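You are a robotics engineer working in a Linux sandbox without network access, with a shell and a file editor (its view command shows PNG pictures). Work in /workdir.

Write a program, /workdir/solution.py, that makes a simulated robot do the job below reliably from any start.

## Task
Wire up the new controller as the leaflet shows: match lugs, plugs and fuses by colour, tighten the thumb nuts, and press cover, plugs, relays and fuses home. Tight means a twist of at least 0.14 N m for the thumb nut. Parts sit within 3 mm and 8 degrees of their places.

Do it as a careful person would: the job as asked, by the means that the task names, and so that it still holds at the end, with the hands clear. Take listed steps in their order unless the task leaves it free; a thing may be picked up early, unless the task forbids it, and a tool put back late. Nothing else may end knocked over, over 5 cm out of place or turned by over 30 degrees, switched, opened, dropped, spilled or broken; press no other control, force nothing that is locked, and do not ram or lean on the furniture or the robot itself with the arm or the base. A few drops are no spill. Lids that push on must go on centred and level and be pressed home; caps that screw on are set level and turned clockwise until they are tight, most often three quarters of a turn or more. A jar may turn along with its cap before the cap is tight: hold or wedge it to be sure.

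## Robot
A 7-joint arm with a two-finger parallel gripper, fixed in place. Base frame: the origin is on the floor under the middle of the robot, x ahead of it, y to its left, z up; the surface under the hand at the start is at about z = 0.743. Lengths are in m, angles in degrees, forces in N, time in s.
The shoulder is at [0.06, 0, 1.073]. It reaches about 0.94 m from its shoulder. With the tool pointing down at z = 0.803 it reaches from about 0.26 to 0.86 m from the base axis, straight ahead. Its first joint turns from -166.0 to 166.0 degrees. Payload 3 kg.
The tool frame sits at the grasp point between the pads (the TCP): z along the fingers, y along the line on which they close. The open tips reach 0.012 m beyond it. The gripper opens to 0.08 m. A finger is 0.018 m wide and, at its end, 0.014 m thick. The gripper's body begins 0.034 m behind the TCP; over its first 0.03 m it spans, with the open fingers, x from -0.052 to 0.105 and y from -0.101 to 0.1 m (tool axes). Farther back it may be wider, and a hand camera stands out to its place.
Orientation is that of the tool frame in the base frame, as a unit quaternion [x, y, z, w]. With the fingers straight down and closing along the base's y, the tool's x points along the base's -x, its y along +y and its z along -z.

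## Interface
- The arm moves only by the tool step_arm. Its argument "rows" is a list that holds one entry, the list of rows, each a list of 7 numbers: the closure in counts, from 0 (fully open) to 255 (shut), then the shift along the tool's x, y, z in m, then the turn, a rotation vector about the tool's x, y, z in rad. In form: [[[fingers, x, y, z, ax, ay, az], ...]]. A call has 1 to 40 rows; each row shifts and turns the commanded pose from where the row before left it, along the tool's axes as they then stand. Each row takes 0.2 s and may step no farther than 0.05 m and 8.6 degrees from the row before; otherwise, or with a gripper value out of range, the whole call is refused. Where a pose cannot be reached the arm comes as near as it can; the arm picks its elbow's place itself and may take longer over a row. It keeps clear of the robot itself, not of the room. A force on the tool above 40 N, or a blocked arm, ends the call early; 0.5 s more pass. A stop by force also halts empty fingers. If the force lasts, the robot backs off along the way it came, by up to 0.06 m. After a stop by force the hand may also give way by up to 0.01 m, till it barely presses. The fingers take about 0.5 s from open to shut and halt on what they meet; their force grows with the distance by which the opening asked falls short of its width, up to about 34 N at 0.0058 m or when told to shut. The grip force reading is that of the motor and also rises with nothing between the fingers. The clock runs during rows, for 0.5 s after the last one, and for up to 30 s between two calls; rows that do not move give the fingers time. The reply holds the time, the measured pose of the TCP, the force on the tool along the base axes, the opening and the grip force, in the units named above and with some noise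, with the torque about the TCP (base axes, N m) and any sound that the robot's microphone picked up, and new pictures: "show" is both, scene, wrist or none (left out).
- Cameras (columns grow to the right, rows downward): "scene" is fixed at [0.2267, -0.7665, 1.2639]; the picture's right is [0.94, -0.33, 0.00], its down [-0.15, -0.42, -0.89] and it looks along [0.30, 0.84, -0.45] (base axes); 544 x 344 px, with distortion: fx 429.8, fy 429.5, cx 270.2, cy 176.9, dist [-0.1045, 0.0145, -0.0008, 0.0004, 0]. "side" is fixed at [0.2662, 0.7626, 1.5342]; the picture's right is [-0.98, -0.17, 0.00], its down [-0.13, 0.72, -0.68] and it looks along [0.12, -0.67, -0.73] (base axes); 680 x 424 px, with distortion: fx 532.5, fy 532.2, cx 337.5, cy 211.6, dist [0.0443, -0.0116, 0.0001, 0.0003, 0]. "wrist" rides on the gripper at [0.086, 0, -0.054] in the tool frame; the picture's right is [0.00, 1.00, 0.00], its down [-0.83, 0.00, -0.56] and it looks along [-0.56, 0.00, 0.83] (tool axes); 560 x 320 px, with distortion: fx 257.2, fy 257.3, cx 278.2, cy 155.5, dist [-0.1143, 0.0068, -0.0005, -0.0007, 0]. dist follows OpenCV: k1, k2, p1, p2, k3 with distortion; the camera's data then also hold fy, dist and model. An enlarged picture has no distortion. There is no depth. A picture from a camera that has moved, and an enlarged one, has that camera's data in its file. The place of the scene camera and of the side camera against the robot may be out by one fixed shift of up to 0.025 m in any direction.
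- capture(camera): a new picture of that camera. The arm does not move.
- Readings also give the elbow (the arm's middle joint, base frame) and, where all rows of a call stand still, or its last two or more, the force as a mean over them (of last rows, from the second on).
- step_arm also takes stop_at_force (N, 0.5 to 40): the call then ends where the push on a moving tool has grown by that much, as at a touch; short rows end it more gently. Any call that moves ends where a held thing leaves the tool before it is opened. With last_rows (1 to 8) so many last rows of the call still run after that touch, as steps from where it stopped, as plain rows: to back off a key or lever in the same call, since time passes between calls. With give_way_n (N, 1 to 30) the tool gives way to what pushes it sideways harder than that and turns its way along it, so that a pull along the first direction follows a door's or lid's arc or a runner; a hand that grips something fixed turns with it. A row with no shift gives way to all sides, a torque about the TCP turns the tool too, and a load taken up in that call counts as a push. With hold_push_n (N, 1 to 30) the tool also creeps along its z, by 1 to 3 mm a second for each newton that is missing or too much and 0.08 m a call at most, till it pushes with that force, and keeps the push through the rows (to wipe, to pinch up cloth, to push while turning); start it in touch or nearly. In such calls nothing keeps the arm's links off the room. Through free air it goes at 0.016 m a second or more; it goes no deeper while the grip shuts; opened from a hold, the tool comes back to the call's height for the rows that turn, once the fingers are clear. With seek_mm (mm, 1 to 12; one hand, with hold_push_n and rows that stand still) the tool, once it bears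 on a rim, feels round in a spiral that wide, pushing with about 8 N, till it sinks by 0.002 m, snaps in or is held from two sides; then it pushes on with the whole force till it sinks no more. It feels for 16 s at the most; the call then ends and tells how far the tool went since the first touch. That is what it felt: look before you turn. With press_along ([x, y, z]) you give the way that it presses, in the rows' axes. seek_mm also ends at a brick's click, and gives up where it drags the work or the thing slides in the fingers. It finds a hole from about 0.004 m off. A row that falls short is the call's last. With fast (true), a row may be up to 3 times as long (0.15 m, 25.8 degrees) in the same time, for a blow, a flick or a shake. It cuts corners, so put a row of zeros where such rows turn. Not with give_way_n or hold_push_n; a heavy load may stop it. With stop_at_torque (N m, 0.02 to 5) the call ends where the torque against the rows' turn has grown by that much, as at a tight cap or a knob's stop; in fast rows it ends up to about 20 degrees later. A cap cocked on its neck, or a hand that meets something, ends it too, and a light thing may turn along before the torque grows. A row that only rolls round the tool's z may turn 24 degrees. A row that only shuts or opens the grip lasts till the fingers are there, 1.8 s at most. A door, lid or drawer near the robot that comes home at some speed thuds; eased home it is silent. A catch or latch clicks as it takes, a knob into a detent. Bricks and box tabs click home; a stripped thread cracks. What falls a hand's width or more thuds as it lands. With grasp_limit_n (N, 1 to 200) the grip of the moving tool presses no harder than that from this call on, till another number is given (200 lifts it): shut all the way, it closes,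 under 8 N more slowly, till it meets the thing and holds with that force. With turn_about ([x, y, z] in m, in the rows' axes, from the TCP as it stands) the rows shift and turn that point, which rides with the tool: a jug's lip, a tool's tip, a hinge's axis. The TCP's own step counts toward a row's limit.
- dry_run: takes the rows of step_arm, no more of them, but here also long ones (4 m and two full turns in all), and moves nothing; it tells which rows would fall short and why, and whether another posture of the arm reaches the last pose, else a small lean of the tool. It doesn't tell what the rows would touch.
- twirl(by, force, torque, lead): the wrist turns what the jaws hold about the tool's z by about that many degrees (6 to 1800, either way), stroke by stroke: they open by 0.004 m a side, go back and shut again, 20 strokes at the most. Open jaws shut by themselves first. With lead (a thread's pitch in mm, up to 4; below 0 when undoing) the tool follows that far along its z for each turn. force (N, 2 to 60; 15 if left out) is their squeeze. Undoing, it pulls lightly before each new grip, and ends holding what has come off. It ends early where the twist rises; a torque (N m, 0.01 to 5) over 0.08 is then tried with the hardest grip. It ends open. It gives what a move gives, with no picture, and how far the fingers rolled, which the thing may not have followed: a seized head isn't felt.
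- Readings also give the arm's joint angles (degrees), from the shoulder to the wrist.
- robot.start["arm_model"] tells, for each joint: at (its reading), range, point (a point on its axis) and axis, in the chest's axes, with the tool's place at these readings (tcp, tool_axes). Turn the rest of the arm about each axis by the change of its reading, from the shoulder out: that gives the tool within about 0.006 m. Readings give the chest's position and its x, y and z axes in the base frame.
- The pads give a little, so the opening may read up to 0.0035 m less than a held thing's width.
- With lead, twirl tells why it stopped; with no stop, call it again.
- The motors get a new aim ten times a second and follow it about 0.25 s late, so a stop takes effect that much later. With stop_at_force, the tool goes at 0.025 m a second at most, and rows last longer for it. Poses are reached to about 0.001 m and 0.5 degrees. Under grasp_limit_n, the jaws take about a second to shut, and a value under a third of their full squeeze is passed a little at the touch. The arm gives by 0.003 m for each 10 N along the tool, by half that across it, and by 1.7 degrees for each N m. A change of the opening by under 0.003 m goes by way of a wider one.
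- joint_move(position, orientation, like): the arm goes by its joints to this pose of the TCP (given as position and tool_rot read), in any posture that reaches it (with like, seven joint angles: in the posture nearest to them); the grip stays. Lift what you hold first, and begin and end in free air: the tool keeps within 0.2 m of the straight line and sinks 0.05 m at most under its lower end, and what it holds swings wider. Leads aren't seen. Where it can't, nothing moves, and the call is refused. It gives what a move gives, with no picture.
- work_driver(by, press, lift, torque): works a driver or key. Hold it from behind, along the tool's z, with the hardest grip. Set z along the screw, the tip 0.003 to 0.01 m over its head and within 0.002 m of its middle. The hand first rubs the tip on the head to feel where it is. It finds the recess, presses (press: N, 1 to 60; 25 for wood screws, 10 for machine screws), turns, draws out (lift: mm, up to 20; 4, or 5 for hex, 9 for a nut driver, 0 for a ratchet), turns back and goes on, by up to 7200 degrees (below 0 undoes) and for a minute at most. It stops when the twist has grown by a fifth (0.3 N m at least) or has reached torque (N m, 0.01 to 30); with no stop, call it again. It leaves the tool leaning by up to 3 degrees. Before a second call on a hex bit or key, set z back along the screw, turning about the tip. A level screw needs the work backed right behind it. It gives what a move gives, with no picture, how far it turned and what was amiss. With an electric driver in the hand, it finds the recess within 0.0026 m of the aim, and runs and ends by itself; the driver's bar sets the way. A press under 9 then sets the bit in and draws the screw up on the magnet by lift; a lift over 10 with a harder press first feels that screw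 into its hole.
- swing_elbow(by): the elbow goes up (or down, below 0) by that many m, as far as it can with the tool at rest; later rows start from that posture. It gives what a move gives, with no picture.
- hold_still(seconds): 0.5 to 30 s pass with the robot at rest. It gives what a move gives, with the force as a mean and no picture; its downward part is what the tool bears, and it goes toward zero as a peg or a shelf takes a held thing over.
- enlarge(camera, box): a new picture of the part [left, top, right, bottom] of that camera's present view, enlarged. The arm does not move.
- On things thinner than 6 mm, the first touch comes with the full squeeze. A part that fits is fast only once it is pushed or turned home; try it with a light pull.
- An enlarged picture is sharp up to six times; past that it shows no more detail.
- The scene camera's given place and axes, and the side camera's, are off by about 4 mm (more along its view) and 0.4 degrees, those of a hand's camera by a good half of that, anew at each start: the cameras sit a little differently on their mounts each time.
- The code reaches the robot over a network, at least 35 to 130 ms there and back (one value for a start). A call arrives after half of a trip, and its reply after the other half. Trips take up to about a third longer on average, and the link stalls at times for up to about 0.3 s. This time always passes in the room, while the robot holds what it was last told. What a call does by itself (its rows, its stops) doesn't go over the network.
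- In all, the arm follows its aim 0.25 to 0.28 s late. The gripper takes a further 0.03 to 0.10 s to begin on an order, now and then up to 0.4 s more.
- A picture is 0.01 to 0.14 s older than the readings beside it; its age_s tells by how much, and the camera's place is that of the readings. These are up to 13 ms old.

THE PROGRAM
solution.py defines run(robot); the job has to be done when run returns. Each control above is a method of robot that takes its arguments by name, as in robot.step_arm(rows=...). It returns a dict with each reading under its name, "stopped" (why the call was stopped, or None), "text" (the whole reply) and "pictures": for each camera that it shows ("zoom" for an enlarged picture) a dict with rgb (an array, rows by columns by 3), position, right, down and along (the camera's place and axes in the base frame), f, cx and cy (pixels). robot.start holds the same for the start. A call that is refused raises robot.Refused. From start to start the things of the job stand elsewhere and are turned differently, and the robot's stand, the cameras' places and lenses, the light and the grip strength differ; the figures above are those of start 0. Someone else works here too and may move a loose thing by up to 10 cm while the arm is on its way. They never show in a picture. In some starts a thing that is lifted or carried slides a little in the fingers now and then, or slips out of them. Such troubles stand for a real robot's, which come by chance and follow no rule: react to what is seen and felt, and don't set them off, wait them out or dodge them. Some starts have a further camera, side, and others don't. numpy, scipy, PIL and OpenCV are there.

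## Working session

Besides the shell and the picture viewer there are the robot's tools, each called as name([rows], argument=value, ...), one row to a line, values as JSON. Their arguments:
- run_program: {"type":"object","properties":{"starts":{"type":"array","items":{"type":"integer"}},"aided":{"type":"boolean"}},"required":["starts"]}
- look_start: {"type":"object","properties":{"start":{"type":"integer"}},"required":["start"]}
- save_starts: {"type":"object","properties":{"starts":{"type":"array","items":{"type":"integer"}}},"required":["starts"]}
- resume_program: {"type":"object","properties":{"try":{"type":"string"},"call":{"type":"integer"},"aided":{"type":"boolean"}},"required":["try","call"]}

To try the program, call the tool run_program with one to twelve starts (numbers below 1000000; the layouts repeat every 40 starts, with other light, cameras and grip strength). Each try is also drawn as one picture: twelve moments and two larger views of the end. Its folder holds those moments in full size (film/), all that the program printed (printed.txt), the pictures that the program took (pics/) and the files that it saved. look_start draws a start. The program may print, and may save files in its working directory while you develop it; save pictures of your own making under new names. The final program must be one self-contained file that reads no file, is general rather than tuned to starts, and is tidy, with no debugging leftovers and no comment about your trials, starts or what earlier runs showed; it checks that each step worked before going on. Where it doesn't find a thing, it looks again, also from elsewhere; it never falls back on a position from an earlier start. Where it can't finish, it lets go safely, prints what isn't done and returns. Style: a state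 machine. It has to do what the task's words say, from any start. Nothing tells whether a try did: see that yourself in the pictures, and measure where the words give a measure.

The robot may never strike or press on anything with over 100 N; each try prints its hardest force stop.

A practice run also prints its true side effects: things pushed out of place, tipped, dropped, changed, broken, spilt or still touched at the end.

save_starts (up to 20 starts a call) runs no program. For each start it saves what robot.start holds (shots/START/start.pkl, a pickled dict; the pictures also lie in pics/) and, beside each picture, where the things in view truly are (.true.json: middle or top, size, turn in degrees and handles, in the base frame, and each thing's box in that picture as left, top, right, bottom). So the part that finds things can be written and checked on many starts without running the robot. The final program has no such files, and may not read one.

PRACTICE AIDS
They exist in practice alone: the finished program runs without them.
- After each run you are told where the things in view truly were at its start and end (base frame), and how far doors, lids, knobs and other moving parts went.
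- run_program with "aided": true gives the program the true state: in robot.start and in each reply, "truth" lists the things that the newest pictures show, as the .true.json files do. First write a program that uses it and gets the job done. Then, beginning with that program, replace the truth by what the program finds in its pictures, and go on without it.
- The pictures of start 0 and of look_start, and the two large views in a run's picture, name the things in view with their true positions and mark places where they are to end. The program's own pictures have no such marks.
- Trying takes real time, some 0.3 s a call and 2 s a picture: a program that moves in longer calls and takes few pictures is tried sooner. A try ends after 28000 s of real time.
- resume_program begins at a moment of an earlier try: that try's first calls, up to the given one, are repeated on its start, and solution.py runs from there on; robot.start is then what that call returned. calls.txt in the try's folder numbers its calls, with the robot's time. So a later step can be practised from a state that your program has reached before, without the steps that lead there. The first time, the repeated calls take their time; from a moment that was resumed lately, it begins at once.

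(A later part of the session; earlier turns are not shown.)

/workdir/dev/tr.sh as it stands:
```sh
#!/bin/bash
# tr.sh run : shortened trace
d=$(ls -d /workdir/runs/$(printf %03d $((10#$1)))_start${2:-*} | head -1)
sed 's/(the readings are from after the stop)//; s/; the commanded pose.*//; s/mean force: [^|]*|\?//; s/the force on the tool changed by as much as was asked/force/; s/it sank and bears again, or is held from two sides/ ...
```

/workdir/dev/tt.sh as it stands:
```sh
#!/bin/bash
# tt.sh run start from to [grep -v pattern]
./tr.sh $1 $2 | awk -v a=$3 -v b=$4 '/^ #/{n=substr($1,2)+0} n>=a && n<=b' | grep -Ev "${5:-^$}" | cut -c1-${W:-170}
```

```bash
cd /workdir/dev; W=190 ./tt.sh 052 276 150 164 'view|fit' | cut -c1-190; echo; W=170 ./tt.sh 052 280 212 222 'view' ; echo; W=190 ./tt.sh 052 280 648 676 'view|is_held' | head -50
```

```text
== plan thumb nut on the black stud (after call 151, cpu 30)
 route cost 2.6 w21/30 y177 l0 m42 -> seat y0 l-0 m51 coil None
== approach thumb nut on the black stud (after call 151, cpu 30)
 #152 t284 travel<approach p[-101.6 138.7 72.1] y177 l0 d[-0.7 0.9 0.9] F[0.1 0.4 1.7] w29.2/0 
== pick_up thumb nut on the black stud (after call 153, cpu 30)
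 #154 t286 settle<reach_down p[-101.1 137.8 36.8] y177 l0 d[0.1 0.4 0.2] F[0.5 -0.2 -0.1] w29.2/0 
 #155 t287 touch<reach_down p[-100.9 136.8 20.7] y177 l0 d[0.5 -0.6 -1.1] F[0. 0. 0.1] w29.2/0 
 #156 t289 grasp<pick_up p[-101.4 137. 20.5] y177 l0 d[-0. -0.4 -1.3] F[0.1 0. 0.1] w20.0/9 
 #157 t291 grasp<pick_up p[-101.4 137. 20.5] y177 l0 d[-0. -0.4 -1.3] F[0. 0.2 -0.1] w20.0/16 
 #158 t292 grasp<pick_up p[-101.4 137. 20.5] y177 l0 d[-0. -0.4 -1.3] F[-0. -0.4 0.4] w19.5/40 
 #159 t293 pick_up p[-102.1 136.8 50.8] y177 l0 d[-0.9 -0.6 -1. ] F[1.1 0.4 -0.4] w19.5/40 
 #160 t297 travel<carry p[-38.2 -2.4 75.2] y66 l0 d[0. 0. 0.] F[0.6 -1.1 -0.6] w0.0/32 heard: thud, thud, thud, thud | stop 19: the held thing left the tool
thumb nut on the black stud: stop 19: the held thing left the tool
== recover thumb nut on the black stud (after call 160, cpu 30)
 #161 t298 let_go<let_go_safely p[-38.3 -1.5 75.3] y66 l0 d[-0.1 0.8 0.1] F[-0.2 -0.2 -0.1] w8.1/0 
 #162 t300 let_go<let_go_safely p[-37.2 -0.7 105.8] y66 l0 d[0.9 1.6 0.6] F[0.5 0.4 0.6] w8.1/0 
 #163 t301 let_go_safely<recover p[-37.1 -0.7 105.9] y66 l0 d[1.1 1.6 0.7] F[-0.1 -0.1 -0.2] w8.1/0 
 #164 t302 let_go_safely<recover p[-37.1 -0.7 105.9] y66 l0 d[1.1 1.6 0.7] F[-0. -0. 0.1] w60.2/0 

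 fit look_at_seat q0.90 at[-0.1 -84. 19.7] moved[-0.1 -0. 0.1 -0.1 0.2 0.2]
 fit pose_near_stud q0.86 at[26.7 -34.6 19.6] x[-0.96 -0.27 0.02] z[-0.06 0.28 0.96]
== search thumb nut on the blue stud (after call 214, cpu 31)
 #215 t414 travel<look_around p[-96.1 200.3 235.7] y0 l3 d[-0.7 0.3 -0.4] F[-0.4 0.2 0.2] w27.7/0 
 fit lying_pose q0.82 at[-93.3 42.7 -3.4] x[0.91 0.41 0. ] z[-0. 0. 1.]
== plan thumb nut on the blue stud (after call 217, cpu 33)
 route cost 3.2 w21/30 y174 l0 m15 -> seat y-0 l-0 m25 coil None
== approach thumb nut on the blue stud (after call 217, cpu 33)
 #218 t422 travel<approach p[-54.2 55.6 93.6] y174 l0 d[0. 0. 0.] F[-0. 0.3 -0.4] w29.0/0 SHORT row 27: the arm would meet the robot's body; short by 0.004 m and 0.0 degr
 #219 t423 travel<approach p[-55.8 55.4 92.7] y174 l0 d[0. 0. 0.] F[-0.2 -0.4 1.1] w29.0/0 SHORT row 1: the arm would meet the robot's body; short by 0.046 m and 0.0 degr
thumb nut on the blue stud: the arm fell short of its goal
== recover thumb nut on the blue stud (after call 219, cpu 33)
 #220 t424 let_go<let_go_safely p[-55.8 55.4 92.7] y174 l0 d[0. 0. 0.] F[0.4 -0. -0.2] w29.0/0 
 #221 t425 let_go<let_go_safely p[-56.1 55.5 122.5] y174 l0 d[-0.3 0.1 -0.2] F[-0.2 0.2 0.2] w29.0/0 
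 #222 t426 let_go_safely<recover p[-56. 55.5 122.5] y174 l0 d[-0.2 0.1 -0.2] F[-0. -0.2 -0.2] w29.0/0 

 #648 t1185 settle<reach_down p[201.4 330.9 38.7] y179 l0 d[-0.7 1.3 -0.5] F[-0.1 0.4 0.7] w53.2/0 
 #649 t1187 touch<reach_down p[200.1 329. 19.2] y179 l0 d[-2. -0.6 -1. ] F[0.5 0.3 0.2] w53.2/0 
 #650 t1188 grasp<pick_up p[200.1 329. 19.4] y179 l0 d[-2. -0.6 -0.8] F[-0.2 -0. 0.5] w43.9/9 
 #651 t1189 grasp<pick_up p[200.2 329. 19.4] y179 l0 d[-1.9 -0.6 -0.8] F[-0. -0.1 0. ] w43.7/16 
 #652 t1190 grasp<pick_up p[200.1 329. 19.4] y179 l0 d[-2. -0.6 -0.8] F[0.2 -0.1 0.1] w43.6/31 
 #653 t1192 pick_up p[199.3 330. 50.9] y179 l0 d[-2.8 0.4 0.7] F[-0. 0.4 0. ] w43.6/32 
 #654 t1198 travel<carry p[-2.6 2.4 62.9] y90 l0 d[-2.6 0.5 -1.9] F[-0.9 0.6 -0.8] w43.6/31 
 fit pose_in_hand q1.00 at[-2.4 0.1 63.6] x[-0. 1. -0.] z[-0.01 0. 1. ]
== put_in cover (after call 655, cpu 69)
 #656 t1199 settle<install p[-2.5 1.8 55.5] y90 l0 d[-2.3 -0.1 -1.4] F[-0.3 0.3 -1.3] w43.6/32 
 #657 t1200 settle<install p[-0.2 1.6 57.2] y90 l1 d[-0. -0.3 0.3] F[-0.3 -0.2 -0.8] w43.6/32 
 #658 t1216 press<seek p[0. 2.1 45.3] y90 l0 d[0. 0. 0.] F[0. 0.1 8.6] w43.6/32 went: [-0.0003, 0.0004, -0.0011] | stop 8: sank
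 #662 t1222 press<install p[0.1 2. 45.2] y90 l0 d[0. 0. 0.] F[-1. -0.7 4.3] w43.6/32 stop 2: the force on the tool passed its limit at 40 N 
 #666 t1227 settle<install p[-0.2 2. 56.6] y90 l0 d[-0. 0. -0.3] F[1.3 0.2 -0.7] w43.6/32 
 #667 t1233 press<seek p[0.2 2.2 45.1] y90 l0 d[0. 0. 0.] F[-0.4 -0.7 7.6] w43.6/32 went: [0.0, 0.0001, 0.0] | stop 8: sank
cover: it does not go in
== recover cover (after call 672, cpu 69)
 #673 t1242 recover p[0.6 1.8 59.4] y90 l0 d[0.1 -0.8 0.4] F[-0.1 -0.6 -1.2] w43.6/31 
 #674 t1243 travel<carry p[0.5 2.3 66.4] y90 l0 d[0.6 0.3 1.5] F[0.1 0.3 -0.7] w43.6/31 
 fit pose_in_hand q0.98 at[0.6 0.8 68.3] x[0. 1. 0.01] z[-0. -0.01 1. ]
== put_in cover (after call 675, cpu 70)
 #676 t1245 settle<install p[-0.2 1.8 56.5] y90 l1 d[-0. -0.2 0.8] F[0.2 -0.4 0. ] w43.6/31 
```

```bash
cd /workdir; wc src/*.py; cat src/60_job.py
```

```text
    16     84    546 src/00_head.py
   196    895   7209 src/10_geom.py
    83    701   4590 src/15_model.py
    37    351   2438 src/16_parts.py
   177    994   8328 src/20_view.py
    88    552   4610 src/25_colour.py
   163   1163   9596 src/27_search.py
   309   1719  15152 src/30_arm.py
    78    447   3857 src/40_site.py
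   123    756   6795 src/42_terrain.py
   171   1261  10211 src/45_plan.py
   636   4042  32719 src/50_kinds.py
   375   1935  18420 src/60_job.py
  2452  14900 124471 total
# --------------------------------------------------------------------------- the job

BENCH_TILES = [(x, y) for x in (-30, 130, 280) for y in (-260, -30, 200, 430)]
# Parts that could bounce off the bench if they fell are carried over its middle.
WAY_ROUND_BLOCK = [(110, 200), (110, -130)]


class Job:
    """The state machine. Each state is a method that does one step and gives the next state."""

    MOST_SETBACKS = 10
    MOST_MOVES = 5

    def __init__(self, robot):
        self.arm = Arm(robot)
        self.terrain = Terrain()
        self.board_guesses = rough_board_poses(self.arm)
        lugs = [Lug(colour) for colour in STUDS]
        nuts = [Nut(lug, lugs[::-1] if lug is lugs[0] else [lug]) for lug in lugs]
        self.pressed_in = ([Cover()] + [Plug(colour) for colour in PLUG_SOCKETS]
                           + [Relay(n) for n in range(len(RELAY_SOCKETS))] + [Fuse(colour) for colour in FUSE_HOLDERS])
        self.parts = lugs + nuts + self.pressed_in
        self.part = self.pose = self.wide = self.grip = self.goal = self.held = self.failed_state = None
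        self.candidates, self.views, self.awkward_spots = iter(()), [], []
        self.aside, self.tries_in_hand = False, 0

    # ---- states

    def find_board(self):
        for rough, share in self.board_guesses:
            if share > 0.6 and locate_board(self.arm, rough):
                return self.next_part
        print("The board is nowhere to be seen.")
        return self.finish

    def next_part(self):
        """Takes the first part in the leaflet's order that is not in its seat, or may have been knocked loose."""
        for part in self.pressed_in:
            if part.done and any(part.shape.depth(apply(inverse(part.seat), [spot])) < 55 for spot in self.arm.pops):
                part.done, part.is_fast, part.was_put_in = False, False, True
        self.arm.pops.clear()
        part = next((part for part in self.parts if not part.done), None)
        if part is None:
            return self.final_check
        if part.setbacks > self.MOST_SETBACKS:
            return self.finish
        self.turn_to(part)
        return self.check if part.was_put_in else self.review

    def review(self):
        """Makes sure that the parts which this one covers, or may have pulled along in a setback, are still in place."""
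        part = self.part
        if not self.all_home(part.relies_on or [other for other in self.parts if part.setbacks and other.comes_before(part)][-1:]):
            return self.next_part
        self.turn_to(part)
        return self.search

    def search(self):
        """Looks closely at each thing that may be the part, until one is. What lies on top of it is moved first."""
        part = self.part
        for rough, self.wide in self.candidates:
            self.pose, self.views = part.identify(self.arm, self.terrain, rough, self.wide)
            if self.pose is not None:
                rough, part.last_seen = self.pose, self.pose[:3, 3]
                self.terrain.survey([self.wide, *self.views], part.shape, self.pose)
            if any(part.is_pinned_by(other, rough, self.wide) for other in self.loose_parts()):
                print(f"{part.name}: it would tangle with the wire on top of it, so it stays")
                part.times_in_the_way += 1
                return self.next_part
            for other in self.movable_parts()[::-1]:
                if part.lies_under(other, rough, self.wide, self.terrain):
                    return self.set_aside(other)
            if self.pose is not None:
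                return self.plan
        raise Setback("it is nowhere to be seen")

    def plan(self):
        """Chooses a grip and a goal. A kinked wire is first drawn out straight."""
        part, planner = self.part, Planner(self.arm, self.terrain, self.part)
        if part.misses >= 2 + part.tumbles:
            return self.drag
        route = (part.is_kinked and planner.best_route(self.pose, True)) or planner.best_route(self.pose, self.aside)
        if route and (route.goal.is_seat or part.times_moved < self.MOST_MOVES + part.setbacks + min(part.times_on_side, 6)):
            _, self.grip, self.goal = route
            return self.approach
        self.awkward_spots.append(self.pose[:3, 3])
        neighbour = None if self.aside else self.neighbour()
        return self.drag if neighbour is None else self.set_aside(neighbour)

    def drag(self):
        """Where no grip has room: rakes the part towards open ground, or presses the fingertips on it and draws it there."""
        arm, part, planner = self.arm, self.part, Planner(self.arm, self.terrain, self.part)
        way, part.misses = planner.way_out(self.pose), 0
        stroke, hand = planner.rake(self.pose, way), planner.touch_point(self.pose, way)
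        if stroke:
            part.tried_hands.append(stroke[0])
            arm.travel(lifted(stroke[0], 20), opening=1)
            arm.settle(lifted(stroke[0], 14))
            arm.touch(stroke[0], 5)
            arm.touch(shift((stroke[1] - stroke[0])[:3, 3]) @ arm.aim, 12)
        elif hand is not None:
            arm.travel(lifted(hand, 12), opening=1)
            arm.touch(lifted(hand, -6), 4)
            arm.follow(shift(planner.DRAG * way) @ arm.aim, step=3, hold_push_n=7)
        part.last_seen = self.pose[:3, 3] + planner.RAKE * way
        raise Setback("there was no room to grip it")

    def approach(self):
        """Brings the open fingers over the part and looks at it once more."""
        arm, part = self.arm, self.part
        arm.unwind(self.pose[:3, 3])
        arm.travel(lifted(self.grip.hand, 50), opening=self.grip.opening)
        view = arm.look(part.middle(self.pose), part.field)
        if view.sees(apply(self.pose, part.blob.points)).mean() < 0.5:
            return self.pick_up
        pose, quality = fit(part.shape, self.pose, [view], (1.5, 1.5, 1, 2, 2, 3), FAR_REACHES)
        if quality < 0.45:
            raise Setback("it is no longer where it was seen")
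        self.views.append(view)
        pose, _ = fit(part.shape, pose, self.views, part.slack, (1.4, 0.9, 0.6, 0.45))
        (distance, angle), moved, self.pose = gap(pose, self.pose), (pose - self.pose)[:3, 3], pose
        if (distance > 3 or angle > 6) and len(self.views) < 5:
            return self.plan
        self.grip = self.grip._replace(hand=shift(moved) @ self.grip.hand)
        return self.pick_up

    def pick_up(self):
        arm, part, grip = self.arm, self.part, self.grip
        part.tried_hands.append(grip.hand)
        part.misses += not part.is_engaged(self.pose)
        if not any(self.reach_down(grip.hand @ shift(0, nudge, 0)) for nudge in (0, 1.6, -1.6)):
            self.awkward_spots.append(self.pose[:3, 3])
            raise Setback("the fingers meet something beside it")
        arm.grasp()
        self.held, self.tries_in_hand = inverse(arm.pose) @ grip.hand @ grip.held, 0
        self.held[1, 3] = grip.held[1, 3]
        self.check_width()
        if self.goal.is_seat and part.is_engaged(self.pose):
            self.held = min((self.held @ twin for twin in part.symmetries), key=lambda held: gap(arm.pose @ held, part.seat)[1])
            return self.put_in
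        if part.tumbles and part.misses > 1 and all(gap(nest, self.pose)[0] > 6 for nest in part.nests):
            self.work_loose()
        way = part.way_from_under(self.loose_parts(), self.pose, self.wide, self.terrain)
        if way is not None:
            arm.touch(shift(28 * way + 2 * Z) @ arm.aim, 5, step=5)
        arm.move(lifted(arm.aim, 10), lifted(arm.aim, np.clip(part.carrying_height - arm.aim[2, 3], 15, 30)), step=12)
        self.check_width()
        part.misses = 0
        return self.carry

    def carry(self):
        arm, part, goal = self.arm, self.part, self.goal
        over = lifted(part.entry(goal.pose), 8 + part.way_in[0]) if goal.is_seat else lifted(goal.pose, 22)
        height = max(part.carrying_height, 75 * self.aside)
        if part.tumbles and arm.pose[1, 3] > 0 > over[1, 3] + 100:
            for x, y in WAY_ROUND_BLOCK:
                arm.travel(placed(arm.aim, (x, min(y, arm.pose[1, 3]), height)), height=height, step=20)
        arm.travel(self.hand_for(over), height=height, step=20, **part.caution)
        self.check_width()
        self.held = part.pose_in_hand(arm, self.held)
        if goal.is_seat and not self.has_room(goal.pose @ inverse(self.held)):
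            print(f"{part.name}: it has slid in the fingers")
            part.setbacks += 1
            return self.put_back
        return self.put_in if goal.is_seat else self.set_down

    def put_back(self):
        self.goal = Goal(0.0, self.part.refuge(self.terrain, self.grip.hand @ self.grip.held), None, False)
        return self.carry

    def put_in(self):
        self.part.was_put_in, self.part.is_fast = True, False
        self.part.last_seen = self.part.lost_at = self.part.seat[:3, 3]
        self.part.install(self.arm, self.held)
        self.held = None
        self.arm.pops.clear()
        return self.check

    def set_down(self):
        self.part.ease(self.arm, self.held)
        hand = self.hand_for(self.goal.pose)
        self.arm.settle(lifted(hand, 14))
        self.arm.touch(lifted(hand, -1), 4)
        self.held, self.part.last_seen = None, self.goal.pose[:3, 3]
        self.part.times_moved += 1
        self.part.was_put_in = self.part.is_near_seat(self.part.last_seen)
        self.arm.let_go(8)
        return self.next_part

    def check(self):
        """Looks whether the part sits in its seat. If it is only near that, it is taken again from there."""
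        part = self.part
        part.was_put_in = False
        if self.looks_home():
            part.done = True
            return self.next_part
        if self.pose is None:
            raise Setback("it is not seen at its seat")
        print(f"{part.name}: it is not home yet")
        part.setbacks += 1
        part.last_seen, part.was_put_in = self.pose[:3, 3], part.is_engaged(self.pose)
        self.terrain.survey(self.views, part.shape, self.pose)
        return self.plan if part.setbacks <= self.MOST_SETBACKS else self.finish

    def recover(self):
        """After a setback: tries the seat once more, then puts the part back, then lets go of it where it is."""
        arm, part = self.arm, self.part
        if part is None:
            return self.find_board
        part.setbacks += 1
        part.done &= part.setbacks <= self.MOST_SETBACKS
        if self.failed_state == self.recover:
            return self.next_part
        if self.held is not None:
            self.tries_in_hand += 1
            if self.holds_part() and self.failed_state == self.put_in:
                arm.move(shift(part.way_in) @ arm.pose, step=5)
                return self.put_back if self.tries_in_hand > 1 else self.carry
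            if self.holds_part() and isinstance(part, Wired):
                arm.move(shift(30 * unit((OUTLET - arm.pose[:3, 3]) * (1, 1, 0))) @ arm.pose, step=10)
            part.last_seen = part.lost_at = arm.pose[:3, 3]
            self.held = None
        part.was_put_in |= self.failed_state != self.check and part.is_near_seat(part.last_seen)
        self.let_go_safely()
        arm.unwind(arm.pose[:3, 3])
        return self.next_part

    def final_check(self):
        return self.finish if self.all_home(self.pressed_in[::-1]) else self.next_part

    def finish(self):
        with contextlib.suppress(Setback, self.arm.robot.Refused):
            if self.part:
                self.let_go_safely()
                self.arm.travel(hand_pose((80, 0, 220), 0))
        left = [part.name for part in self.parts if not part.done]
        print("Not done: " + ", ".join(left) + "." if left else "The controller is wired up.")
        return None

    # ---- helpers

    def turn_to(self, part, aside=False):
        """Makes this the part that the states work on. `aside`: it is only to be moved out of the way."""
        self.part, self.aside, self.candidates = part, aside, self.look_around(part)
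        installed = [other for other in self.parts if other.done and other is not part]
        self.terrain.furnish(installed, part.lost_at)
        self.arm.scenery = [(BOARD, np.eye(4)), (TRAY, np.eye(4))] + [(p.shape, p.seat) for p in installed if not isinstance(p, Lug)]

    def set_aside(self, other):
        print(f"{self.part.name}: the {other.name} is in the way")
        other.times_in_the_way += 1
        self.turn_to(other, aside=True)
        return self.search

    def loose_parts(self):
        return [other for other in self.parts if other is not self.part and not other.done]

    def movable_parts(self):
        return [other for other in self.loose_parts() if other.stances and other.times_in_the_way < 2 + min(other.setbacks, 3)]

    def neighbour(self):
        """Another loose part that lies close enough to this one to hinder the fingers, or None."""
        for other in self.movable_parts():
            for pose, score in sightings(other, self.wide, self.terrain):
                apart = self.part.shape.depth(apply(inverse(self.pose), [other.middle(pose)]))[0]
                if score > 0.5 and 3 < apart < 35 and other.identify(self.arm, self.terrain, pose, self.wide)[0] is not None:
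                    other.last_seen = pose[:3, 3]
                    return other
        return None

    def look_around(self, part):
        """Rough poses of things that may be the part, each with its view: first where it is likeliest, then everywhere."""
        def appeal(sighting):
            spot, score = sighting[0][:3, 3], sighting[1]
            if self.aside and part.last_seen is not None:
                return score - norm(spot - part.last_seen) / 200
            return score - 0.2 * sum(norm((spot - awkward)[:2]) < 12 for awkward in self.awkward_spots[-2:])

        likely = part.likely_spots()
        for spots, yaw, lean in ((likely, 0, part.survey_lean), (likely, 70, 10), (BENCH_TILES, 0, part.survey_lean)):
            for spot in spots:
                point = np.array([*spot, 5.0])
                try:
                    self.arm.unwind(point)
                    self.arm.travel(self.arm.outlook(point, yaw, lean, 320))
                except Setback:
                    if self.arm.reply["stopped"]:
                        raise
                    continue
                view = self.arm.look(point, 420, exact=False)
                least = 0.33 if part.setbacks and spots is likely else 0.42
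                found = [sighting for sighting in sightings(part, view, self.terrain)[:4] if sighting[1] > least]
                for pose, _ in sorted(found, key=appeal, reverse=True):
                    yield pose, view

    def looks_home(self):
        """Whether the part is seen in its seat, from one side or from another."""
        sights = []
        for yaw in self.part.check_yaws:
            pose, view = self.part.look_at_seat(self.arm, yaw)
            if pose is not None and self.part.is_home(pose):
                return True
            sights.append((pose, view))
        self.pose = next((pose for pose, _ in sights if pose is not None), None)
        self.wide, self.views = view, [view for _, view in sights]
        return False

    def all_home(self, parts):
        """Looks at installed parts again. One that has left its seat is to be done anew."""
        for part in parts:
            self.turn_to(part)
            if not self.looks_home():
                part.done, part.was_put_in = False, True
                part.setbacks += 1
                return False
        return True

    def reach_down(self, hand):
        """Lowers the open fingers around the part. Tells whether they got there."""
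        arm = self.arm
        clear = self.part.depth_below_top(self.grip) + 4
        if arm.pose[2, 3] < hand[2, 3] + clear:
            arm.move(at_least(arm.aim, hand[2, 3] + clear), step=8)
        arm.settle(lifted(hand, clear), step=12)
        if not arm.touch(hand, 7):
            return arm.is_at(hand)
        short = arm.pose[2, 3] - hand[2, 3]
        arm.move(lifted(arm.aim, 0.6))
        return short < 3 and arm.is_at(hand)

    def work_loose(self):
        """Rocks a part that may be wedged from side to side, while drawing it towards open ground."""
        arm, way = self.arm, Planner(self.arm, self.terrain, self.part).way_out(self.pose)
        begin, pivot = arm.pose, shift(arm.pose[:3, 3] - 60 * way)
        for count, rock in enumerate((7, -7, 9, -9, 0), 1):
            rocked = pivot @ turn(Z, rock) @ inverse(pivot) @ begin
            arm.follow(shift(count * (1.5 * way + 0.7 * Z)) @ rocked, step=2, sweep=4, stop_at_force=36)

    def holds_part(self):
        doubt = 0 if self.goal.is_seat else self.grip.doubt
        least = max(2, self.grip.width - 3.6 - doubt * self.part.tumbles)
        return self.arm.opening == 0 and least < self.arm.width < self.grip.width + 1.6 + doubt

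    def has_room(self, hand):
        return self.terrain.intrusion(self.terrain.fixed, hand[None], self.arm.width + 2)[0] < 3 and self.arm.margin(hand) > 0

    def hand_for(self, pose):
        """The hand's pose that brings the held part to this pose or, if there is no room for that, at least to its place."""
        exact, planned = pose @ inverse(self.held), pose @ inverse(self.grip.held)
        return exact if self.has_room(exact) else shift((pose - planned @ self.held)[:3, 3]) @ planned

    def check_width(self):
        if not self.holds_part():
            raise Setback("the fingers do not hold it as planned")

    def let_go_safely(self):
        """Lowers whatever is between the fingers until it bears on something, opens them and draws back."""
        arm = self.arm
        if arm.opening == 0 and arm.width > 2:
            room = -self.terrain.intrusion(self.terrain.ground, arm.pose[None], arm.width)[0]
            arm.touch(lifted(arm.pose, 1 - room), 4, step=5)
        arm.let_go(8 if arm.opening < 20 else 0)
        arm.move(at_least(arm.aim, 62), step=10)
        arm.stay(4, opening=60)


def run(robot):
    job = Job(robot)
    state = job.find_board
    while state:
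        try:
            state = state()
        except (Setback, robot.Refused) as trouble:
            print(f"{job.part.name if job.part else 'board'}: {trouble}")
            job.failed_state, state = state, job.recover
```

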